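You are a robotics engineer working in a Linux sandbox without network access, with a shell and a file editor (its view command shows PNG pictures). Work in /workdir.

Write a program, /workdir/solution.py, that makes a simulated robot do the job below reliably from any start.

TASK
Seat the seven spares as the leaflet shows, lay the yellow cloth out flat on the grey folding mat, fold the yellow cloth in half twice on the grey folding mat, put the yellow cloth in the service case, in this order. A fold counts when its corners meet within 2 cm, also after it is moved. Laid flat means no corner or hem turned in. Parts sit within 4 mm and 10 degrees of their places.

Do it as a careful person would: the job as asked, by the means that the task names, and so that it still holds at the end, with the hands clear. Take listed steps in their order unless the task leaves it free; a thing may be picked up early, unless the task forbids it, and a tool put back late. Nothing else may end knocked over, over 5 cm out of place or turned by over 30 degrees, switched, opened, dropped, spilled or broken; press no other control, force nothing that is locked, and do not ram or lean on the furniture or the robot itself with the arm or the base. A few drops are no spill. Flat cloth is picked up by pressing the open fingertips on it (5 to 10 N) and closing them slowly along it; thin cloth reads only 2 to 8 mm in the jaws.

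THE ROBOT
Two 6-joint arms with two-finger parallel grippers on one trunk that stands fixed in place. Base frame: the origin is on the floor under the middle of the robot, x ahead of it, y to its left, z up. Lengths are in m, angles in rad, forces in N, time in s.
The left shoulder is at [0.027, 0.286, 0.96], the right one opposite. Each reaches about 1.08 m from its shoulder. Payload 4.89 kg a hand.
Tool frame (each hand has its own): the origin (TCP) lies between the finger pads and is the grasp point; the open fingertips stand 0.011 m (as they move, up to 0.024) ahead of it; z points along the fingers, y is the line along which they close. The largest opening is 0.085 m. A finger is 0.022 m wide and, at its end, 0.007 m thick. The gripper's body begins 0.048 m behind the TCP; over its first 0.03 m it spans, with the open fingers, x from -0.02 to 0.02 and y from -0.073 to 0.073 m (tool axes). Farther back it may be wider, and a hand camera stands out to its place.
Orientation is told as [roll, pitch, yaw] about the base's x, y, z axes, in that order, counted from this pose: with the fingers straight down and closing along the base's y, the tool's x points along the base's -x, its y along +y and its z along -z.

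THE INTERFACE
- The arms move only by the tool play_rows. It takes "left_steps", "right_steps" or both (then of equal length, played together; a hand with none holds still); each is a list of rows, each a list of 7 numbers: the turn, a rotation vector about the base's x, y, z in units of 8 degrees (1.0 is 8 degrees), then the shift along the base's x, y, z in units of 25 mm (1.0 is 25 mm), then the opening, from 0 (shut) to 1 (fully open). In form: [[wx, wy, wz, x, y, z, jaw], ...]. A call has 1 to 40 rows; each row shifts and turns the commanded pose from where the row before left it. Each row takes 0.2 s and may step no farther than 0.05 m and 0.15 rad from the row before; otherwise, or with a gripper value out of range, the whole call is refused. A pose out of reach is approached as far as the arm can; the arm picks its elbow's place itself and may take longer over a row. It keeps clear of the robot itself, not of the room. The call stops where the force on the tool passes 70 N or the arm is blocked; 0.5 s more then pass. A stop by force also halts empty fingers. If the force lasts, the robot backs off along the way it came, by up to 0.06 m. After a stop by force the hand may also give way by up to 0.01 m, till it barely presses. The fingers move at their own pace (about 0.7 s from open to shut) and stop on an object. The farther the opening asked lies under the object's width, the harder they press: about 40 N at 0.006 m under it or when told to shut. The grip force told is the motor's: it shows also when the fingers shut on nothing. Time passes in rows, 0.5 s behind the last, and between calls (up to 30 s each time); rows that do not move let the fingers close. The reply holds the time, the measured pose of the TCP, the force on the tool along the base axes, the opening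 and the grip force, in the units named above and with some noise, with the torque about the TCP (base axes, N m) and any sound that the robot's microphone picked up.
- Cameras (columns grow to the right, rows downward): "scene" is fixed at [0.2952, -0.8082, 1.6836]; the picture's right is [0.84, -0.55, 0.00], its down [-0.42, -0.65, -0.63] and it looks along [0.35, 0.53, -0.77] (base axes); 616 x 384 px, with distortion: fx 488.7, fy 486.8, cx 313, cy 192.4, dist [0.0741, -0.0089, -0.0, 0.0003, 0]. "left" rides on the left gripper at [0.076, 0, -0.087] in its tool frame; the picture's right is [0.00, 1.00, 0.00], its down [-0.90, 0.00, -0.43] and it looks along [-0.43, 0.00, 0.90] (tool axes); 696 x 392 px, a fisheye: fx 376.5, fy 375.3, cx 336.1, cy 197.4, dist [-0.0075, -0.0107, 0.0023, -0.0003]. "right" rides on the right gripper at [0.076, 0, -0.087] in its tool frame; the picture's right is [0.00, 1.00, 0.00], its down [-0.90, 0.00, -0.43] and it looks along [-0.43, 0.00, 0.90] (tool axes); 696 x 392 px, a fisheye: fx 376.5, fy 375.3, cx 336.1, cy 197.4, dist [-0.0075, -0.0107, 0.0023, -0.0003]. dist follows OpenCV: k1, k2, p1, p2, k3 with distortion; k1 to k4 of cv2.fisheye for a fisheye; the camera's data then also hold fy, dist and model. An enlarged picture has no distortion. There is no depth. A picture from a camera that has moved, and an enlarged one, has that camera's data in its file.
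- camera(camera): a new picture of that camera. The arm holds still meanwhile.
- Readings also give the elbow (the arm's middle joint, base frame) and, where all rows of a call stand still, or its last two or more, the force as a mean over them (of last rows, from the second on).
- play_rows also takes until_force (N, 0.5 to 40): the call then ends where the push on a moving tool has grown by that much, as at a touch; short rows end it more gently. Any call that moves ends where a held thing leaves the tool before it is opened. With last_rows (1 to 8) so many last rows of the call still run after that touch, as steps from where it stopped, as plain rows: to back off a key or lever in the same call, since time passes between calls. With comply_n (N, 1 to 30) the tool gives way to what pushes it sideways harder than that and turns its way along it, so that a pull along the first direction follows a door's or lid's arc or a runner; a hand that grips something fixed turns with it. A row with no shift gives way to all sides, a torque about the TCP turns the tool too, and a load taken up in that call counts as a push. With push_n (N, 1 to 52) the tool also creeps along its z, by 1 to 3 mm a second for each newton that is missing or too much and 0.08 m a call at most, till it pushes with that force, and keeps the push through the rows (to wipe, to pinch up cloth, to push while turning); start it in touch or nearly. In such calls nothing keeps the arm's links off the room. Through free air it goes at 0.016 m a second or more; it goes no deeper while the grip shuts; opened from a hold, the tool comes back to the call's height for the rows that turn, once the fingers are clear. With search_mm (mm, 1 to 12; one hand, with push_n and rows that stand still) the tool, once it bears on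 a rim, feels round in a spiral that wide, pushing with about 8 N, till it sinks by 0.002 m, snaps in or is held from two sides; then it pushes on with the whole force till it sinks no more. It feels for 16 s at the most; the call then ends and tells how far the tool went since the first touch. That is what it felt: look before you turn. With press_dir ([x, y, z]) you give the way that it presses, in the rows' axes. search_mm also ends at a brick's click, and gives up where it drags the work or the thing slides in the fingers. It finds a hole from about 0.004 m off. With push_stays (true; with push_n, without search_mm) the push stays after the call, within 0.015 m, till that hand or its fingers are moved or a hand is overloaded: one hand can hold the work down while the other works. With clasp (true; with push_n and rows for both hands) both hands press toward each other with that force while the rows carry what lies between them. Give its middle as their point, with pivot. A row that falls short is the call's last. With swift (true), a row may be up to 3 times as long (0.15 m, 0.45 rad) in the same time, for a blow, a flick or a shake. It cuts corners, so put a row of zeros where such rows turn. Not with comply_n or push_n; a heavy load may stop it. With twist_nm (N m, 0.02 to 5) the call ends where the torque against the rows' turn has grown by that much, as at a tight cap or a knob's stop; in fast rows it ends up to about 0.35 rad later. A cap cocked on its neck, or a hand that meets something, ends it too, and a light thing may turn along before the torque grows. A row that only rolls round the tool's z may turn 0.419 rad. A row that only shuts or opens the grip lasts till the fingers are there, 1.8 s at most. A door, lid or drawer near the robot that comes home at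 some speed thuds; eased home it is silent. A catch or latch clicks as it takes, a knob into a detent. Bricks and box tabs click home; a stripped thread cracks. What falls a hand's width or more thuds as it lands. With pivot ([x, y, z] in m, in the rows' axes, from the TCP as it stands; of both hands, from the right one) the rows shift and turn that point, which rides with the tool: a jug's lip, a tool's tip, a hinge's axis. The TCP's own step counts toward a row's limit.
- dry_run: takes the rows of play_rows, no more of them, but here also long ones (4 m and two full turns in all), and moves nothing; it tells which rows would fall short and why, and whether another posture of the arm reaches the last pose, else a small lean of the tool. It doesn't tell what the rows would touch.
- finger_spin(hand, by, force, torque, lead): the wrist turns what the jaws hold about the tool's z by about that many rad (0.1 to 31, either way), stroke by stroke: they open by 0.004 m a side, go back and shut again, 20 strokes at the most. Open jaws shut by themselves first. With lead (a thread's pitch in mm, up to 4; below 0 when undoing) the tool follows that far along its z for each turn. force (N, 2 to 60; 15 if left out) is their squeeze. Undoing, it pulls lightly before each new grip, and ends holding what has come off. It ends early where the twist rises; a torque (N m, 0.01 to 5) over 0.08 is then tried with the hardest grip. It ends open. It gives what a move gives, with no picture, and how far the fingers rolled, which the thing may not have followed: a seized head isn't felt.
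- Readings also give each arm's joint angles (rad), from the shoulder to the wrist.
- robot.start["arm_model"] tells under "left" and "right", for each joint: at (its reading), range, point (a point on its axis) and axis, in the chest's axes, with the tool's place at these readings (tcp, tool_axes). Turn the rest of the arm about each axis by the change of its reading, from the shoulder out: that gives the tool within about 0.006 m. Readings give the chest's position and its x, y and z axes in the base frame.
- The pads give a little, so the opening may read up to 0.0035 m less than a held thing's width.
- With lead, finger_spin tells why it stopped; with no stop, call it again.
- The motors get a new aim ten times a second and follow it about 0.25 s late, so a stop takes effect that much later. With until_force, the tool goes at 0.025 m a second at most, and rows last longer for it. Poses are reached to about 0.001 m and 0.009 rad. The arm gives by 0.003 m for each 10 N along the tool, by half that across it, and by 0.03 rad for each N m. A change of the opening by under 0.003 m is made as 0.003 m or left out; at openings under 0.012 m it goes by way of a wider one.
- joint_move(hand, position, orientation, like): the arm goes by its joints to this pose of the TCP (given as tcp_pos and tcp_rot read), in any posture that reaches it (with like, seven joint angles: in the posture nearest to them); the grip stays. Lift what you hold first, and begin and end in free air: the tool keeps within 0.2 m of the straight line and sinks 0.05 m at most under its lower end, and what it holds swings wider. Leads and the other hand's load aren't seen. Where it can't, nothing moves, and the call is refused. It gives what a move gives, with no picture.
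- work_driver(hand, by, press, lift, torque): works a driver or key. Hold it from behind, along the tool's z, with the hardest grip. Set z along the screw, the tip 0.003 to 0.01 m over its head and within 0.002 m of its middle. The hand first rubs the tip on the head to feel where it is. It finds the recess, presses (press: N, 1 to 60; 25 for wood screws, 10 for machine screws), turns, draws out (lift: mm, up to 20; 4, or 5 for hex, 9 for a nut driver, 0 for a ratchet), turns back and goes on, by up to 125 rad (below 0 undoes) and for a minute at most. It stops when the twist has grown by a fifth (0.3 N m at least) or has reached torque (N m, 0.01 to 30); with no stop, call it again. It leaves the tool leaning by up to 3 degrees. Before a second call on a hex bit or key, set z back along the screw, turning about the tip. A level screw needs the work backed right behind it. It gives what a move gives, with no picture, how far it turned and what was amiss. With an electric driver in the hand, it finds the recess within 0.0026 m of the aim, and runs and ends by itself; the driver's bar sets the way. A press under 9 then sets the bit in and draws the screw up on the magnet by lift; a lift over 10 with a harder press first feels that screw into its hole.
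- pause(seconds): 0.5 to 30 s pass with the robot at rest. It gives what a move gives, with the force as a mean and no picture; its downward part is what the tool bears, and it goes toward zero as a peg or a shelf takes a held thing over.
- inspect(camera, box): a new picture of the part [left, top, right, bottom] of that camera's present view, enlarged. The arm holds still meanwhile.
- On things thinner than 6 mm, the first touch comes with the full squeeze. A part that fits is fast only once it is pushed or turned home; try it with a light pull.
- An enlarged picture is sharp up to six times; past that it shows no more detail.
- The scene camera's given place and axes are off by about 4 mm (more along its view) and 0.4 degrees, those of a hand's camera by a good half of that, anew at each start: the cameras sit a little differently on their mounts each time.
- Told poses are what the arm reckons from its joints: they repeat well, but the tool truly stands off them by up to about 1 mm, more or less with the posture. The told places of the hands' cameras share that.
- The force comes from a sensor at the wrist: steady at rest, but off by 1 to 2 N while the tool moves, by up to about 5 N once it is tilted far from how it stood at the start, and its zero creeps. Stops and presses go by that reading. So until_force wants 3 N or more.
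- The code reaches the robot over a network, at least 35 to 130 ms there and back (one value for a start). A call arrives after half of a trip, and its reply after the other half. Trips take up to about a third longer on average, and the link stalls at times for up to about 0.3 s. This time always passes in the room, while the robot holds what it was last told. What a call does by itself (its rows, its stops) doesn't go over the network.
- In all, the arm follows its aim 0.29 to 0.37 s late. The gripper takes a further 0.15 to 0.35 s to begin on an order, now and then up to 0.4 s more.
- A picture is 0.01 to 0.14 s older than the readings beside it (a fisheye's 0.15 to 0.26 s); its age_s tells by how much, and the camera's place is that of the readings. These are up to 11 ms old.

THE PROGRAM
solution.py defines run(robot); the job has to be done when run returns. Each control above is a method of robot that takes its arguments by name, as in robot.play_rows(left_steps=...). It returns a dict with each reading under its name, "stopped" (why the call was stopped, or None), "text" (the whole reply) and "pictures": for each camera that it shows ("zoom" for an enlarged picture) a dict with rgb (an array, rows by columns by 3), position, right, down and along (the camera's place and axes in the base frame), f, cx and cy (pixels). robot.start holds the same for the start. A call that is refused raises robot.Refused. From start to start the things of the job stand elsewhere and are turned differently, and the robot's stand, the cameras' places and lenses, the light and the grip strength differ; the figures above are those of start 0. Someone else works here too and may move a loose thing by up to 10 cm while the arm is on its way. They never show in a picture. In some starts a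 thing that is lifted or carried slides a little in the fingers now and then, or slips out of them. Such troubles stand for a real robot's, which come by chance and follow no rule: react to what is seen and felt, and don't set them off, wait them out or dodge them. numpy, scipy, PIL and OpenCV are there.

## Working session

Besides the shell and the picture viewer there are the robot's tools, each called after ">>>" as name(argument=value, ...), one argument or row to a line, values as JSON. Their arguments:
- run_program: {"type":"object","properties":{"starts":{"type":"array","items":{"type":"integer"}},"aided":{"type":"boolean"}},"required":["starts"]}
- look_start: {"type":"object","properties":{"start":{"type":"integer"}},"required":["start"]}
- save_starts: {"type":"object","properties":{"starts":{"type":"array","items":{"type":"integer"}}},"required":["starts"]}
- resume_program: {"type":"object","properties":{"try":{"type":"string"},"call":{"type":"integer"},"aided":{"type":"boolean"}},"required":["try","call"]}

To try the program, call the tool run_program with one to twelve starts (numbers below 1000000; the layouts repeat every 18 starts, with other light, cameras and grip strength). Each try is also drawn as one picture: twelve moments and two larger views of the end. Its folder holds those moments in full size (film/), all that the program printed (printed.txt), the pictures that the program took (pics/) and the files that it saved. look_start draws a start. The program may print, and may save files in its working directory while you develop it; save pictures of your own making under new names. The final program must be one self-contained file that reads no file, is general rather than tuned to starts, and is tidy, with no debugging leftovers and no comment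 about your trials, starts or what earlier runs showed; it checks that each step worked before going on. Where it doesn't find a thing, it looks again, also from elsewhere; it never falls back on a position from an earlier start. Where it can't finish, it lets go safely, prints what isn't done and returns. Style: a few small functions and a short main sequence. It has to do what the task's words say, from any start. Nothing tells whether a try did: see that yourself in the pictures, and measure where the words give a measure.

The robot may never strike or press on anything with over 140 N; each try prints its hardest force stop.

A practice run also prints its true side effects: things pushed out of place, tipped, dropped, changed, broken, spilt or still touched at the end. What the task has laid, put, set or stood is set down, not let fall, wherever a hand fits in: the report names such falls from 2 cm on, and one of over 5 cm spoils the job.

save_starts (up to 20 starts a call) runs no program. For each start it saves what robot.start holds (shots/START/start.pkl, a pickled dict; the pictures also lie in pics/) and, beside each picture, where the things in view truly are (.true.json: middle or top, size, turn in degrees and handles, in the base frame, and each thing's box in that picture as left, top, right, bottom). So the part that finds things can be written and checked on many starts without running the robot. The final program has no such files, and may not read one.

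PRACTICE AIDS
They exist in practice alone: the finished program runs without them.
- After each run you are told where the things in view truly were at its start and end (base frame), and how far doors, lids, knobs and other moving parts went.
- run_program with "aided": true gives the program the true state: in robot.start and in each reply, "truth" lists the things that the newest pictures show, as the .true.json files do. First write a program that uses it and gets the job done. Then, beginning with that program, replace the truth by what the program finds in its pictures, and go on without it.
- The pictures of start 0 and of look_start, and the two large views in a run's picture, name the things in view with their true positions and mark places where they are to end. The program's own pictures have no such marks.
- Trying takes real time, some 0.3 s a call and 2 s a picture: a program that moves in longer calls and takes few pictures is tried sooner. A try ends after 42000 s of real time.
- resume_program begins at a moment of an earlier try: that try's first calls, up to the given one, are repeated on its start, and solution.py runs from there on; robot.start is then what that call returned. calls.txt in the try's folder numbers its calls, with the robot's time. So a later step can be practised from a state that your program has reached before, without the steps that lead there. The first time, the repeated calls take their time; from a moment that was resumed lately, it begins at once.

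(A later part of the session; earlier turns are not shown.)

```bash
cd /workdir; cat src/b_see.py; echo ------------; cat src/c_spares.py
```

```text
# ---------------------------------------------------------------- pictures

def trued(pic, mount):
    """The picture with its camera's place and axes corrected by mount (a turn and a shift)."""
    frame = np.array([pic['right'], pic['down'], pic['along']]).T
    right, down, ahead = (frame @ Rotation.from_rotvec(mount[:3]).as_matrix()).T
    return dict(pic, right=right, down=down, along=ahead, position=pic['position'] + frame @ mount[3:])


def project(pic, points):
    frame = np.array([pic['right'], pic['down'], pic['along']]).T
    x, y, z = np.moveaxis((np.asarray(points, float) - pic['position']) @ frame, -1, 0)
    if pic.get('model') == 'fisheye':
        r = np.hypot(x, y) + 1e-12
        angle = np.arctan2(r, z)
        scale = angle * np.polyval([*pic['dist'][::-1], 1], angle ** 2) / r
    else:
        scale = 1 / np.maximum(z, 1e-6)
    return np.stack([pic['cx'] + pic['f'] * x * scale, pic['cy'] + pic.get('fy', pic['f']) * y * scale], -1)


def unproject(pic, pixel, z):
    """Where the ray through a pixel of an enlarged picture meets height z."""
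    ray = (pixel - [pic['cx'], pic['cy']]) / pic['f'] @ np.array([pic['right'], pic['down']]) + pic['along']
    return pic['position'] + ray * (z - pic['position'][2]) / ray[2]


def plan(pic, z, mid, half, px):
    """The picture as a map of the plane at height z: rows along x, columns along y, NaN where unseen."""
    steps = np.arange(-round(half / px), round(half / px) + 1) * px
    x, y = np.meshgrid(mid[0] + steps, mid[1] + steps, indexing='ij')
    u, v = np.moveaxis(project(pic, np.dstack([x, y, np.full_like(x, z)])), -1, 0).astype(np.float32)
    return cv2.remap(pic['rgb'].astype(np.float32), u, v, cv2.INTER_LINEAR, borderValue=(np.nan,) * 3)


def blur(image, sigma):
    return cv2.GaussianBlur(image, (0, 0), sigma)


def paint(image, colour):
    """How surely each pixel has a colour, from 0 to 1."""
    red, green, blue = np.moveaxis(np.log(image + 12), -1, 0)
    a, b = red - green, blue - green
    grey = (0.2 - abs(a), 0.2 - abs(b), (a + b) / 2 + 0.13)
    margins = {'green': (-0.05 - a, -0.04 - b, a + 0.7), 'red': (a - 1.1,), 'blue': (-0.5 - a, b - 0.05),
               'orange': (a - 0.08, 1 - a, -0.35 - b), 'brown': (a - 0.05, -0.25 - b),
               'pale': (0.18 - abs(a), b + 0.45, green - 5), 'grey': grey, 'dark': (*grey, 5.2 - green)}[colour]
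    return np.nan_to_num(np.clip(0.5 + 12 * np.min(margins, 0), 0, 1))


def edges(image):
    """Edge directions as complex numbers of twice their angle, about 1 long on a clear edge."""
    dx, dy = np.nan_to_num(np.gradient(np.atleast_3d(blur(np.log(image + 25), 1)), axis=(0, 1)))
    field = ((dx + 1j * dy) ** 2).sum(-1)
    return field / (2.5 * blur(abs(field), 3) + 0.002)


def foam_only(image):
    """One channel in which the foam's top stands out from both the dark walls and the orange floors of its pockets."""
    shade = image[..., 2:] - 0.55 * image[..., :1]
    return 100 * np.clip(shade / np.median(np.r_[shade[shade > 8], 25]), 0.4, 1.3)


def circle(radius, x=0, y=0):
    """Outlines are given in mm and kept as rows of (x, y, normal) in m."""
    out = along(np.arange(0, 360, 7.5)).T
    return np.c_[([x, y] + radius * out) / 1000, out]


def stroke(a, b):
    dx, dy = unit(np.subtract(b, a))
    count = int(np.clip(norm(np.subtract(b, a)) / 2.5, 2, 14))
    return np.c_[np.linspace(a, b, count + 2)[1:-1] / 1000, np.tile([dy, -dx], (count, 1))]


def box(dx, dy, x=0, y=0):
    corners = np.array([[dx, dy], [-dx, dy], [-dx, -dy], [dx, -dy]]) + [x, y]
    return np.vstack([stroke(a, b) for a, b in zip(corners, np.roll(corners, -1, 0))])


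def match(pics, marks, mid, reach, px, turns=(0,), floor=TABLE):
    """Scores for every turn and place near mid. A mark is (mm above floor, outline, 'edge', 'rim' or colour, weight)."""
    pad = int(max(norm(shape[:, :2]).max() for _, shape, _, _ in marks) / px) + 2
    half = round(reach / px)
    size = 2 * half + 1
    score, seen = np.zeros((len(turns), size, size), np.float32), np.zeros((size, size))
    for pic in pics:
        maps = {z: plan(pic, floor + z / 1000, mid, (half + pad) * px, px) for z in {mark[0] for mark in marks}}
        fields = {}
        for z, shape, cue, weight in marks:
            if (z, cue) not in fields:
                image = foam_only(maps[z]) if cue == 'rim' else maps[z]
                fields[z, cue] = edges(image) if cue in ('edge', 'rim') else paint(image, cue)
            field = fields[z, cue]
            for k, turn in enumerate(turns):
                cells = np.rint(turned(shape[:, :2], turn) / px).astype(int) + pad
                ways = (turned(shape[:, 2:], turn) @ [1, -1j]) ** 2 if np.iscomplexobj(field) else np.ones(len(shape))
                for (i, j), way in zip(cells, (ways * weight / len(shape)).tolist()):
                    score[k] += (field[i:i + size, j:j + size] * way).real
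        seen += ~np.isnan(maps[z][pad:-pad, pad:-pad, 0])
    return score / np.maximum(seen, 0.6 * len(pics)) / sum(max(mark[3], 0) for mark in marks)


def locate(pics, marks, mid, reach, px, turns=(0,), floor=TABLE):
    """The best score near mid and its pose (x, y, turn)."""
    score = match(pics, marks, mid, reach, px, turns, floor)
    k, i, j = np.unravel_index(score.argmax(), score.shape)
    return score.max(), np.r_[mid[:2] + (np.array([i, j]) - round(reach / px)) * px, turns[k]]


def calibrate(pics, landmarks, pose, px):
    """How a camera truly sits on its hand, from a thing's landmarks (mark, place on it) in several views."""
    sightings = []
    for pic in pics:
        for mark, spot in landmarks:
            score, at = locate([pic], [mark], placed(spot, pose), 50 * px, px, (pose[2],))
            z = TABLE + mark[0] / 1000
            if score > 0.3:
                sightings.append((pic, project(pic, [*at[:2], z]), z, spot))

    def misses(x):
        seen = [unproject(trued(pic, x[:6]), pixel, z)[:2] - placed(spot, x[6:]) for pic, pixel, z, spot in sightings]
        return np.r_[np.ravel(seen) / 0.0003, x[:3] / 0.004, x[3:6] / 0.0025]

    fit = least_squares(misses, np.r_[np.zeros(6), pose], loss='soft_l1', x_scale='jac')
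    log('   calib', len(sightings), np.degrees(fit.x[:3]), fit.x[3:6] * 1000, fit.x[6:], np.median(abs(fit.fun)) * 0.3)  #D
    return fit.x[:6], fit.x[6:]
------------


# ---------------------------------------------------------------- the case, the mat and the spares

# Per spare, in m: radius, height, width between the pads, height of the fingertips over its foot.
SPARES = {'filter': (0.012, 0.049, 0.024, 0.027), 'grease': (0.020, 0.045, 0.040, 0.024),
          'oil': (0.015, 0.085, 0.030, 0.030), 'shock': (0.010, 0.061, 0.016, 0.034),
          'relay': (0.019, 0.044, 0.028, 0.024), 'cup': (0.015, 0.043, 0.014, 0.026)}
# Its bands from foot to top, in mm: from, to, radius, colour.
BANDS = {'filter': [(0, 6, 12, 'dark'), (6, 41, 11.5, 'brown'), (41, 49, 12, 'dark')],
         'grease': [(0, 34, 19.7, 'pale'), (34, 45, 20, 'dark')],
         'oil': [(0, 20, 15, 'pale'), (20, 46, 15, 'red'), (46, 55, 13, 'pale'), (61, 70, 8.4, 'red')],
         'shock': [(0, 28, 8, 'dark'), (33, 45, 8, 'dark'), (55, 61, 6, 'pale')],
         'relay': [(0, 7, 14, 'dark'), (7, 44, 13.5, 'orange')],
         'cup': [(0, 22, 12, 'blue'), (25, 36, 8, 'brown')]}
LOOKS = {
    ('filter', 'upright'): [(45, circle(12), 'edge', 2), (49, circle(7), 'dark', 1), (25, circle(9), 'green', -1),
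                            (49, circle(17), 'dark', -0.4), (49, circle(4), 'pale', -1)],
    ('grease', 'upright'): [(40, circle(20), 'edge', 1.5), (45, circle(16), 'grey', 1), (45, circle(4), 'pale', 0.5),
                            (20, circle(16), 'green', -1), (45, circle(16), 'pale', -0.7)],
    ('oil', 'upright'): [(48, circle(15), 'edge', 1), (67, circle(8.4), 'edge', 1), (70, circle(6), 'red', 1),
                         (53, circle(12.5), 'pale', 0.6), (20, circle(11), 'green', -1)],
    ('shock', 'upright'): [(58, circle(6), 'edge', 2), (61, circle(3.5), 'pale', 1), (61, circle(9), 'pale', -0.7),
                           (20, circle(5), 'green', -1), (20, circle(6), 'brown', -1), (20, circle(6), 'blue', -1)],
    ('relay', 'upright'): [(43, box(13.4, 13.4), 'edge', 2), (44, box(10, 10), 'orange', 1),
                           (22, circle(10), 'green', -1), (30, circle(28), 'orange', -0.4)],
    ('cup', 'upright'): [(19, circle(14), 'edge', 1), (43, circle(4.3), 'edge', 0.5), (19, circle(12), 'blue', 1.2),
                         (37, circle(5), 'blue', -0.6), (37, circle(5), 'green', -1)],
    ('grease', 'inverted'): [(42, circle(19.7), 'edge', 2), (45, circle(15), 'pale', 1), (45, circle(5), 'dark', -1)],
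    ('relay', 'inverted'): [(42, box(14, 14), 'edge', 2), (44, box(10, 10), 'dark', 1), (44, box(18, 18), 'dark', -1)]}


def lying_looks(name):
    """Marks of a spare on its side, about its middle, with its top toward +x."""
    axis, middle = max(band[2] for band in BANDS[name]), SPARES[name][1] * 500
    marks = []
    for a, b, r, colour in BANDS[name]:
        x, half = (a + b) / 2 - middle, (b - a) / 2
        marks += [(axis + r / 2, box(half, r, x), 'edge', 1), (axis + r, box(0.6 * half, 0.55 * r, x), colour, 1),
                  (axis, box(half + 5, r + 5, x), colour, -0.5)]
    return marks


LOOKS.update({(name, 'lying'): lying_looks(name) for name in SPARES})
```

```bash
cd /workdir; awk '/the case, the mat and the spares|the case and the spares|^POCKETS|^SPARES/{f=1} f' runs/020_start20/solution.py | head -330
```

```text
# ---------------------------------------------------------------- the case and the spares

# Per spare, in m: radius, height, width between the pads, height of the fingertips over its foot.
SPARES = {'filter': (0.012, 0.049, 0.024, 0.027), 'grease': (0.020, 0.045, 0.040, 0.024),
          'oil': (0.015, 0.085, 0.030, 0.030), 'shock': (0.010, 0.061, 0.016, 0.034),
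          'relay': (0.019, 0.044, 0.028, 0.024), 'cup': (0.015, 0.043, 0.014, 0.026)}
LOOKS = {
    'filter': [(45, circle(12), 'edge', 2), (49, circle(7), 'dark', 1), (25, circle(9), 'green', -1),
               (49, circle(17), 'dark', -0.7), (49, circle(4), 'pale', -1)],
    'grease': [(40, circle(20), 'edge', 1.5), (45, circle(16), 'grey', 1), (45, circle(4), 'pale', 0.5),
               (20, circle(16), 'green', -1), (45, circle(16), 'pale', -0.7)],
    'oil': [(48, circle(15), 'edge', 1), (67, circle(8.4), 'edge', 1), (70, circle(6), 'red', 1),
            (53, circle(12.5), 'pale', 0.6), (20, circle(11), 'green', -1)],
    'shock': [(58, circle(6), 'edge', 2), (61, circle(3.5), 'pale', 1), (61, circle(9), 'pale', -1),
              (20, circle(5), 'green', -1), (20, circle(6), 'brown', -1), (20, circle(6), 'blue', -1)],
    'relay': [(43, box(13.4, 13.4), 'edge', 2), (44, box(10, 10), 'orange', 1), (22, circle(10), 'green', -1),
              (30, circle(28), 'orange', -1)],
    'cup': [(19, circle(14), 'edge', 1), (43, circle(4.3), 'edge', 0.5), (19, circle(12), 'blue', 1.2),
            (37, circle(5), 'blue', -0.6), (37, circle(5), 'green', -1)]}
# The leaflet's order, with each pocket's place on the case (mm) and its outline.
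POCKETS = [('filter', (122.5, -62), circle(13.4)), ('grease', (119.5, 0), circle(21.4)), ('oil', (122.5, 62), circle(16.4)),
           ('shock', (64.5, -24), circle(9.4)), ('relay', (64.5, 23), box(15.4, 15.4)),
           ('cup', (66.5, -69), circle(16.4)), ('cup', (66.5, 69), circle(16.4))]
FOAM = [(19, shape + np.r_[spot, 0, 0] / 1000, 'rim', 1) for _, spot, shape in POCKETS]
CASE = [(22, box(152, 96), 'edge', 2), (10, box(70, 70, -59), 'orange', 1),
        (19, stroke((94, -80), (94, 80)), 'dark', 1), (0, box(175, 119), 'orange', -1)]
CASE_FLOOR, FOAM_TOP = TABLE + 0.004, TABLE + 0.019


def search(arms, hand, marks, name):
    """Find a large thing from high up, from elsewhere if the first view does not show it."""
    side = 1 if hand == 'left' else -1
    for x, y in (0.42, 0.25), (0.6, 0.2), (0.5, 0.45), (0.55, 0.02):
        arms.go(hand, dict(p=[x, side * y, TABLE + 0.46], yaw=0))
        pic = arms.look(hand)
        score, pose = locate([pic], marks, np.array([x + 0.2, side * y]), 0.45, 0.003, range(-30, 31, 5))
        log('   search', name, score, pose)  #D
        if score > 0.6:
            return pose
    raise Unfinished(f'the {name} was not found')


def foam_middle(case):
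    return np.r_[placed([0.094, 0], case), FOAM_TOP]


def sight_case(pic, case, free=range(7)):
    """The case's pose from its empty pockets, or None if they are not about where they were."""
    marks = [FOAM[k] for k in free]
    score, rough = locate([pic], marks, case, 0.04, 0.0008, case[2] + np.arange(-6, 6.1, 1))
    _, pose = locate([pic], marks, rough, 0.003, 0.00025, rough[2] + np.arange(-1.2, 1.3, 0.2))
    log('   case', round(score, 2), pose)  #D
    return pose if score > 0.45 else None


def find_case(arms):
    """Find the case and calibrate the right camera on its pockets."""
    for _ in range(3):
        case = search(arms, 'right', CASE, 'service case')
        pics = [arms.view('right', foam_middle(case), 0.12, height, yaw, back=0)
                for height, yaw in ((0.28, -90), (0.28, 90), (0.14, 90), (0.14, -90), (0.14, 0))]
        case = sight_case(pics[0], case)
        if case is not None:
            landmarks = [((19, shape, 'rim', 1), np.divide(spot, 1000)) for _, spot, shape in POCKETS]
            arms.mount['right'], case = calibrate(pics, landmarks, case, 0.0002)
            return case
    raise Unfinished('the pockets of the case were not found')


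def find_spares(arms, case, names, shift=0):
    """The loose spares as (name, pose), from three views of the table beside the case."""
    mid = placed([0.03, -0.23], case) + shift
    pics = [arms.view('right', np.r_[mid + [dx, dy], TABLE], 0.27, 0.38, yaw, 5)
            for dx, dy, yaw in ((0.04, 0.05, 55), (-0.04, 0, 0), (0.04, -0.02, -55))]
    pickle.dump((pics, mid, case, names, arms.truth), open('fs_%03d.pkl' % arms.n, 'wb'))  #D
    found, px, half = [], 0.0012, 300
    grid = mid + (np.dstack(np.mgrid[-half:half + 1, -half:half + 1])) * px
    taken = match(pics, [(0, circle(30), 'green', 1)], mid, half * px, px)[0] < 0.3
    scores = {name: match(pics, LOOKS[name], mid, half * px, px, range(0, 90, 15) if name == 'relay' else (0,))
              for name in set(names)}
    names = list(names)
    while names:
        name = max(names, key=lambda name: (scores[name] * ~taken).max())
        k, i, j = np.unravel_index((scores[name] * ~taken).argmax(), scores[name].shape)
        log('   spare', name, scores[name][k, i, j].round(2), grid[i, j])  #D
        if scores[name][k, i, j] > 0.4:
            found.append((name, np.r_[grid[i, j], 15 * k]))
            taken |= norm(grid - grid[i, j]) < 0.025
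        names.remove(name)
    return found


def grip_height(name, floor):
    return floor + SPARES[name][3] + tip_ahead(SPARES[name][2])


def clearance(name, at, yaw, gap, others):
    """The least room between the hand, opened by gap round a spare, and the other spares."""
    _, _, width, tips = SPARES[name]
    room = 0.02
    for other, pose in others:
        radius, height = SPARES[other][:2]
        x, y = abs(turned(pose[:2] - at[:2], -yaw))
        for z in np.linspace(0, height, 18):
            if z > tips - 0.004:
                r = min(radius, 0.008) if z > 0.058 or (other == 'cup' and z > 0.024) else radius
                out = min(0.073, (width + gap) / 2 + np.interp(z - tips, [0, 0.02, 0.04, 0.06], [0.008, 0.011, 0.026, 0.05]))
                thick = np.interp(z - tips, [0.025, 0.04], [0.012, 0.02])
                room = min(room, norm([max(x - thick, 0), max(y - out, 0)]) - r)
    return room


def best_yaw(name, pose, gap, others, case):
    """The hand's yaw with the most room; beyond the case the hand keeps its narrow side to the leaflet."""
    yaws = wrap(pose[2], 90) + np.array([-90, 0, 90]) if name == 'relay' else np.arange(-90, 91, 10)
    bias = 0.0002 if turned(pose[:2] - case[:2], -case[2])[0] > 0.17 else 0.00002
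    return max((yaw for yaw in yaws if abs(yaw) < 105), key=lambda yaw: clearance(name, pose, yaw, gap, others) - bias * abs(yaw))


def sight_spare(arms, name, pose, yaw, floor=TABLE):
    """A spare's exact pose from close above, or None if it does not stand there."""
    pic = arms.view('right', np.r_[pose[:2], floor + 0.04], 0.04, 0.15, yaw, 0, -0.035)
    turns = np.arange(0, 90, 1.5) if name == 'relay' else (0,)
    score, pose = locate([pic], LOOKS[name], pose, 0.012, 0.00025, turns, floor)
    log('   sight', arms.n, name, round(score, 2), pose, [(t['centre'], t['tilt']) for t in arms.thing(name)])  #D
    return pose if score > 0.42 else None


def holds(arms, name):
    return abs(arms.width('right') - SPARES[name][2]) < 0.0045


def pick(arms, name, pose, others, case):
    """Take a standing spare; gives where it stood, or None if it is not in the hand."""
    _, height, width, _ = SPARES[name]
    pose = sight_spare(arms, name, pose, best_yaw(name, pose, 0.018, others, case))
    if pose is None:
        return None
    yaw, z = best_yaw(name, pose, 0.018, others, case), grip_height(name, TABLE)
    arms.go('right', dict(p=[*pose[:2], TABLE + 0.135], yaw=yaw, w=width + 0.018),
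            dict(p=[*pose[:2], TABLE + min(height, 0.055) + 0.03]), step=0.03)
    pic = arms.look('right', np.r_[pose[:2], TABLE + 0.04], 0.04)
    score, still = locate([pic], LOOKS[name], pose, 0.005, 0.0004, (pose[2],))
    log('   still %.2f' % score, (still - pose)[:2] * 1000)  #D
    if score > 0.25 and arms.go('right', dict(p=[*pose[:2], z]), step=0.005, until_force=5):
        arms.go('right', dict(w=width - 0.012))
        arms.say('grip', 'right')  #D
        if holds(arms, name):
            return np.r_[pose[:2], yaw]
    let_go(arms, name)
    return None


def let_go(arms, name):
    arms.go('right', dict(w=SPARES[name][2] + 0.008))
    arms.go('right', dict(by=[0, 0, 0.09]), step=0.02)


def lower(arms, at, z):
    """Lower the right hand until it feels something; gives how far over z that is."""
    arms.go('right', dict(p=[*at, z - 0.005]), step=0.002, until_force=4)
    return arms.pos('right')[2] - z


def load(arms):
    """The force and torque on the right hand, at rest."""
    readings = [arms.robot.pause(seconds=0.5) for _ in range(2)]
    arms.n += 2; log('     load', [(r['right_mean force'], r['right_wrist_torque']) for r in readings])  #D
    return np.mean([[r['right_mean force'], r['right_wrist_torque']] for r in readings], 0)


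def insert(arms, name, at, yaw):
    """Lower the held spare into its pocket. Where it lands on the rim, the wrist's torque tells on which side."""
    z = grip_height(name, CASE_FLOOR)
    arms.go('right', dict(p=[*at, arms.pos('right')[2]], yaw=yaw), dict(p=[*at, z + 0.03]), step=0.03)
    spots = at + np.array([r * along(a) for r, n in ((0, 1), (0.0017, 6), (0.0034, 12), (0.005, 18)) for a in np.arange(n) * 360 / n])
    odds = -norm(spots - at) / 0.002
    for _ in range(8):
        spot = spots[odds.argmax()]
        arms.go('right', dict(p=[*spot, z + 0.024]))
        free = load(arms)
        high = lower(arms, spot, z)
        arms.say('down %.1f' % (high * 1000), 'right')  #D
        if high > 0.003:
            arms.move({'right': {}, 'n': 6}, push_n=10, push_stays=True)
            force, torque = load(arms) - free
            contact = (np.array([-torque[1], torque[0]]) - (z - CASE_FLOOR) * force[:2]) / max(force[2], 5)
            arms.say('push %.1f' % ((arms.pos('right')[2] - z) * 1000), 'right'); log('     lever', contact * 1000)  #D
            if name == 'filter' or norm(contact) < 0.004:
                arms.move({'right': {}, 'n': 6}, push_n=25)
                arms.say('firm %.1f' % ((arms.pos('right')[2] - z) * 1000), 'right')  #D
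            odds -= 10 * (norm(spots - spot) < 0.001) + (spots - spot) @ contact / (norm(spots - spot) + 0.001) / 0.005
        if not holds(arms, name) or arms.pos('right')[2] - z < 0.0095:
            return holds(arms, name)
    return False


def press_home(arms, name, at):
    """Press a spare to the floor of its pocket with the shut fingers; tells whether its top ends at the right height."""
    z = CASE_FLOOR + SPARES[name][1] + tip_ahead(0)
    arms.go('right', dict(p=[*at, z + 0.03], w=0), dict(p=[*at, z + 0.016]), step=0.015)
    for force in 20, 35, 50:
        high = lower(arms, at, z)
        arms.say('top %.1f' % (high * 1000), 'right')  #D
        if high < 0.0015:
            break
        arms.move({'right': {}, 'n': 8}, push_n=force)
        arms.go('right', dict(p=[*at, z + high + 0.003]))
    high = arms.pos('right')[2] - z if high < 0.0015 else lower(arms, at, z)
    arms.go('right', dict(by=[0, 0, 0.06]), step=0.02)
    return high < 0.003


def seat(arms, k, pose, loose, case):
    """Bring a spare to pocket k; gives the case's latest pose and whether the spare sits."""
    name, spot = POCKETS[k][0], np.divide(POCKETS[k][1], 1000)
    home = pick(arms, name, pose, loose, case)
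    if home is None:
        return case, False
    carry = grip_height(name, TABLE) + 0.105
    arms.go('right', dict(p=[*arms.pos('right')[:2], carry]), step=0.03)
    arms.say('lifted', 'right')  #D
    cv2.imwrite('h_%03d.jpg' % arms.n, arms.look('right', arms.pos('right'), 0.04)['rgb'][..., ::-1]); log('     in hand', [(np.array(t['centre']) - arms.pos('right'), t['tilt']) for t in arms.thing(name)])  #D
    pic = arms.view('right', foam_middle(case), 0.12, carry - TABLE, 0, 0, -0.01)
    arms.say('carried', 'right')  #D
    cv2.imwrite('h_%03d.jpg' % arms.n, arms.look('right', arms.pos('right'), 0.04)['rgb'][..., ::-1]); log('     in hand', [(np.array(t['centre']) - arms.pos('right'), t['tilt']) for t in arms.thing(name)], [t['centre'] for t in arms.thing('service')])  #D
    if not holds(arms, name):
        return case, False
    seen = sight_case(pic, case, range(k, 7))
    case = case if seen is None else seen
    seated = [(other, placed(np.divide(place, 1000), case)) for other, place, _ in POCKETS[:k]]
    target = np.r_[placed(spot, case), case[2]]
    if not insert(arms, name, target[:2], best_yaw(name, target, 0.008, seated, case)):
        if holds(arms, name):
            arms.go('right', dict(p=[*arms.pos('right')[:2], carry]), dict(p=[*home[:2], carry], yaw=home[2]),
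                    dict(p=[*home[:2], grip_height(name, TABLE) + 0.02]), step=0.03)
            lower(arms, home[:2], grip_height(name, TABLE) - 0.01)
        let_go(arms, name)
        return case, False
    let_go(arms, name)
    pressed = press_home(arms, name, target[:2])
    pose = sight_spare(arms, name, target, 0, CASE_FLOOR)
    return case, pressed and pose is not None and norm(pose[:2] - target[:2]) < 0.004


def seat_spares(arms, case):
    loose = []
    for k, (name, _, _) in enumerate(POCKETS):
        for attempt in range(5):
            if attempt or name not in dict(loose):
                loose = find_spares(arms, case, [pocket[0] for pocket in POCKETS[k:]], 0.08 * (attempt > 1) * along(120 * attempt))
            mine = [i for i, (other, _) in enumerate(loose) if other == name]
            if mine:
                case, sits = seat(arms, k, loose.pop(mine[0])[1], loose, case)
                log('SEAT', k, name, attempt, sits)  #D
                if sits:
                    break
        else:
            raise Unfinished(f'the {name} could not be seated')
    return case


def run(robot):
    arms = Arms(robot)
    arms.move({hand: dict(by=[0, 0, TABLE + 0.46 - arms.pos(hand)[2]]) for hand in HANDS})
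    arms.go('left', dict(p=[0.42, 0.4, TABLE + 0.46], yaw=0))
    case = find_case(arms)
    loose = find_spares(arms, case, [p[0] for p in POCKETS])
    rng = np.random.default_rng(int(case[0] * 1e6))
    order = rng.permutation(len(loose))
    spots = [foam_middle(case)[:2] + [0, 0.04], foam_middle(case)[:2] + [0, -0.04], placed([-0.06, 0], case), placed([-0.05, 0.22], case)]
    for n, i in enumerate(order):
        name, pose = loose[i]
        pose = sight_spare(arms, name, pose, 0)
        if pose is None: continue
        yaw = best_yaw(name, pose, 0.018, [loose[j] for j in order[n + 1:]], case); width = SPARES[name][2]
        arms.go('right', dict(p=[*pose[:2], TABLE + 0.135], yaw=yaw, w=width + 0.018), dict(p=[*pose[:2], grip_height(name, TABLE)]), step=0.02)
        arms.go('right', dict(w=width - 0.012))
        at = spots[n] if n < 4 else pose[:2]
        arms.go('right', dict(by=[0, 0, 0.105]), dict(p=[*at, TABLE + 0.155], yaw=rng.uniform(-60, 60), tilt=(rng.uniform(5, 20), rng.uniform(-15, 15))))
        arms.go('right', dict(w=OPEN))
    D = dict(case=case, sets=[], close=[]); T = {}
    for mid in placed([0.03, -0.23], case), placed([0.03, 0.04], case):
        pics = []
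        for dx, dy, yaw in (0.04, 0.05, 55), (-0.04, 0, 0), (0.04, -0.02, -55):
            pics.append(arms.view('right', np.r_[mid + [dx, dy], TABLE], 0.27, 0.38, yaw, 5))
            T.update({str(t['centre']): t for t in arms.truth if 'size' in t and 'centre' in t and t['size'][0] < 0.05})
        D['sets'].append((mid, pics))
    for t in T.values():
        if t['centre'][2] > 0.7: D['close'].append((t, [arms.view('right', np.array(t['centre']), 0.07, 0.17, yaw, 0, 0.0) for yaw in (-50, 50)]))
    pickle.dump(D, open('drop.pkl', 'wb'))
```

```bash
cd /workdir; cat dev/t4.py; cat dev/t2.py; cat src/m_spares.py; cat dev/sp.py; cat dev/sheet.py; ls runs | tail -30
```

```text
import sys, glob, time; sys.path.insert(0, '.'); sys.path.insert(0, 'dev')
import solution as S
from solution import *
from sheet import sheet
NM = {'oil bottle': 'oil', 'grease pot': 'grease', 'filter cartridge': 'filter', 'spare relay': 'relay', 'shock absorber': 'shock', 'suction cup': 'cup'}
def turns(name, state, step): return np.arange(0, 360, step) if state == 'lying' else np.arange(0, 90, step) if name == 'relay' else (0,)
ims = []
for f in sorted(glob.glob('runs/020_*/drop.pkl')):
    D = pickle.load(open(f, 'rb')); case = D['case']; print(f); row = []
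    for t, pics in sorted(D['close'], key=lambda c: c[0]['name']):
        name = NM[t['name']]; c = np.array(t['centre']); q = turned(c[:2] - case[:2], -case[2])
        floor = TABLE + (0.019 if 0.037 < q[0] < 0.152 and abs(q[1]) < 0.096 else 0.002)
        out = ''; t0 = time.time(); best = (0,)
        for (n, state), marks in LOOKS.items():
            if n != name: continue
            mid, far = min(D['sets'], key=lambda s: norm(s[0] - c[:2]))
            M = match(far, marks, mid, 0.3, 0.0015, turns(n, state, 15), floor).max(0)
            grid = mid + np.dstack(np.mgrid[-200:201, -200:201]) * 0.0015
            near = np.any([norm(grid - u['centre'][:2]) < 0.03 for u, _ in D['close'] if u['name'] == t['name']], 0)
            s, p = locate(pics, marks, c, 0.015, 0.0006, turns(n, state, 6), floor)
            out += ' | %s far %.2f/%.2f close %.2f' % (state[:3], M[norm(grid - c[:2]) < 0.012].max(), M[~near].max(), s)
            if s > best[0]: best = (s, p, state)
        print('%-6s t%3d' % (name, t['tilt']), out, ' => %s (%.0f %.0f) %.0fs' % (best[2], *((best[1][:2] - c[:2]) * 1000), time.time() - t0))
        im = pics[0]['rgb'][..., ::-1].copy(); p = best[1]; z = c[2]
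        a, b = project(pics[0], [[*placed([x, 0], p), z] for x in (-SPARES[name][1] / 2, SPARES[name][1] / 2)]).astype(int)
        if best[2] == 'lying': cv2.arrowedLine(im, tuple(a), tuple(b), (255, 0, 255), 5)
        row.append(cv2.resize(im, (220, 220)))
    ims += row + [row[0] * 0] * (7 - len(row))
sheet(ims, 7, 220)
import sys, glob, time; sys.path.insert(0, 'dev')
import pickle
from prof import calib
from see import *
np.set_printoptions(precision=2, suppress=True, linewidth=200)
for f in sorted(glob.glob('runs/015_*/views.pkl')):
    D = pickle.load(open(f, 'rb')); x = calib(D); t0 = time.time()
    mat = np.array([t for k in D for t in D[k]['truth'] if t['name'] == 'grey folding mat'][0]['top'])[:2]; c = mat + [-0.018, -0.293]
    s, p = locate([D['over_right']['pic']], CASE, np.array([0.62, -0.2]), 0.36, 0.003, range(-30, 31, 5))
    s2, m = locate([D['over_left']['pic']], MAT, np.array([0.65, 0.1]), 0.36, 0.003, range(-15, 16, 5))
    print(f[9:16], 'case %.2f' % s, (p[:2] - c) * 1000, p[2], 'mat %.2f' % s2, (m[:2] - mat) * 1000, m[2], '%.1f' % (time.time() - t0))
    pics = [D[k]['pic'] for k in ('foam0', 'foam1', 'foam2', 'case')]
    L = [([(19, pocket(n), 'edge', 1)], p[:2] + np.array([a, b]) / 1000) for n, a, b in POCKETS if n != 'shock']
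    y, n, e = calibrate(pics, L)
    s, q = locate([trued(pics[0], y[:6])], FOAM, p, 0.008, 0.0004, np.arange(-3, 3.1, 0.5))
    print('   R', np.degrees(y[:3]), y[3:6] * 1000, n, '%.2f' % e, '| old', np.degrees(x[3:6]), x[6:9] * 1000, '| %.2f' % s, (q[:2] - c) * 1000, q[2], '%.1f' % (time.time() - t0))
    L = [([(2, np.vstack([stroke((-a * 15, 0), (-a * 70, 0)), stroke((0, -b * 15), (0, -b * 70))]), 'edge', 1)], m[:2] + np.array([a, b]) * 0.178) for a in (1, -1) for b in (1, -1)]
    y, n, e = calibrate([D['l%d' % i]['pic'] for i in range(4)], L)
    print('   L', np.degrees(y[:3]), y[3:6] * 1000, n, '%.2f' % e, (y[6:].reshape(4, 2) - mat).ravel() * 1000, '%.1f' % (time.time() - t0))


def run(robot):
    arms = Arms(robot)
    arms.move({hand: dict(by=[0, 0, TABLE + 0.46 - arms.pos(hand)[2]]) for hand in HANDS})
    arms.go('left', dict(p=[0.42, 0.4, TABLE + 0.46], yaw=0))
    try:
        case = find_case(arms)
        seat_spares(arms, case)
    except Unfinished as e:
        print('not done:', e)
    arms.say('end', 'right')
import sys, glob, re
for d in sorted(glob.glob('runs/%s_*' % sys.argv[1])):
    out = []; 
    for l in open(d + '/log.txt'):
        m = re.search(r'\) (down|push|firm|top) (\S+)', l)
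        if m: out.append(m[1][0] + m[2])
        elif 'offset' in l: out.append('O(%.1f,%.1f)' % tuple(map(float, l.split('[')[1].split(']')[0].split())))
        elif 'lever' in l: out.append('L(%.0f,%.0f)' % tuple(map(float, l.split('[')[1].split(']')[0].split())))
        elif l.startswith('   still'): out.append('s' + l.split()[1])
        elif l.startswith('SEAT'): out.append(l.split()[2][:3] + ('+' if 'True' in l else ' FAIL') + ' |')
        elif re.search('STOPPED|SOUND', l): out.append('<' + l.strip()[:70] + '>')
    print(d[9:], ' '.join(out))
import sys, cv2, numpy as np, glob, os
def sheet(files, cols, w, out='/tmp/a.png', h=None):
    ims = []
    for f in files:
        im = cv2.imread(f) if isinstance(f, str) else f
        s = w / im.shape[1]
        if h: s = min(s, h / im.shape[0])
        im = cv2.resize(im, None, fx=s, fy=s, interpolation=cv2.INTER_AREA if s < 1 else cv2.INTER_CUBIC)
        if isinstance(f, str):
            t = '/'.join(f.split('/')[-3::2])[:-4] if f.count('/') > 1 else f
            cv2.putText(im, t, (3, 14), 0, 0.45, (0, 0, 0), 3); cv2.putText(im, t, (3, 14), 0, 0.45, (255, 255, 255), 1)
        ims.append(im)
    rows = []
    for i in range(0, len(ims), cols):
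        r = ims[i:i + cols]; H = max(x.shape[0] for x in r)
        row = np.zeros((H, w * cols, 3), np.uint8)
        for j, x in enumerate(r): row[:x.shape[0], j * w:j * w + min(w, x.shape[1])] = x[:, :w]
        rows.append(row)
    cv2.imwrite(out, np.vstack(rows))
if __name__ == '__main__':
    sheet(sys.argv[3:], int(sys.argv[1]), int(sys.argv[2]))
015_start2
015_start4
015_start6
016_start1
016_start13
016_start17
016_start4
017_start1
017_start13
017_start17
017_start4
018_start1
018_start10
018_start13
018_start14
018_start17
018_start3
018_start4
018_start6
019_start17
019_start22
019_start23
019_start25
019_start26
019_start4
020_start20
020_start27
020_start29
020_start32
020_start35
```

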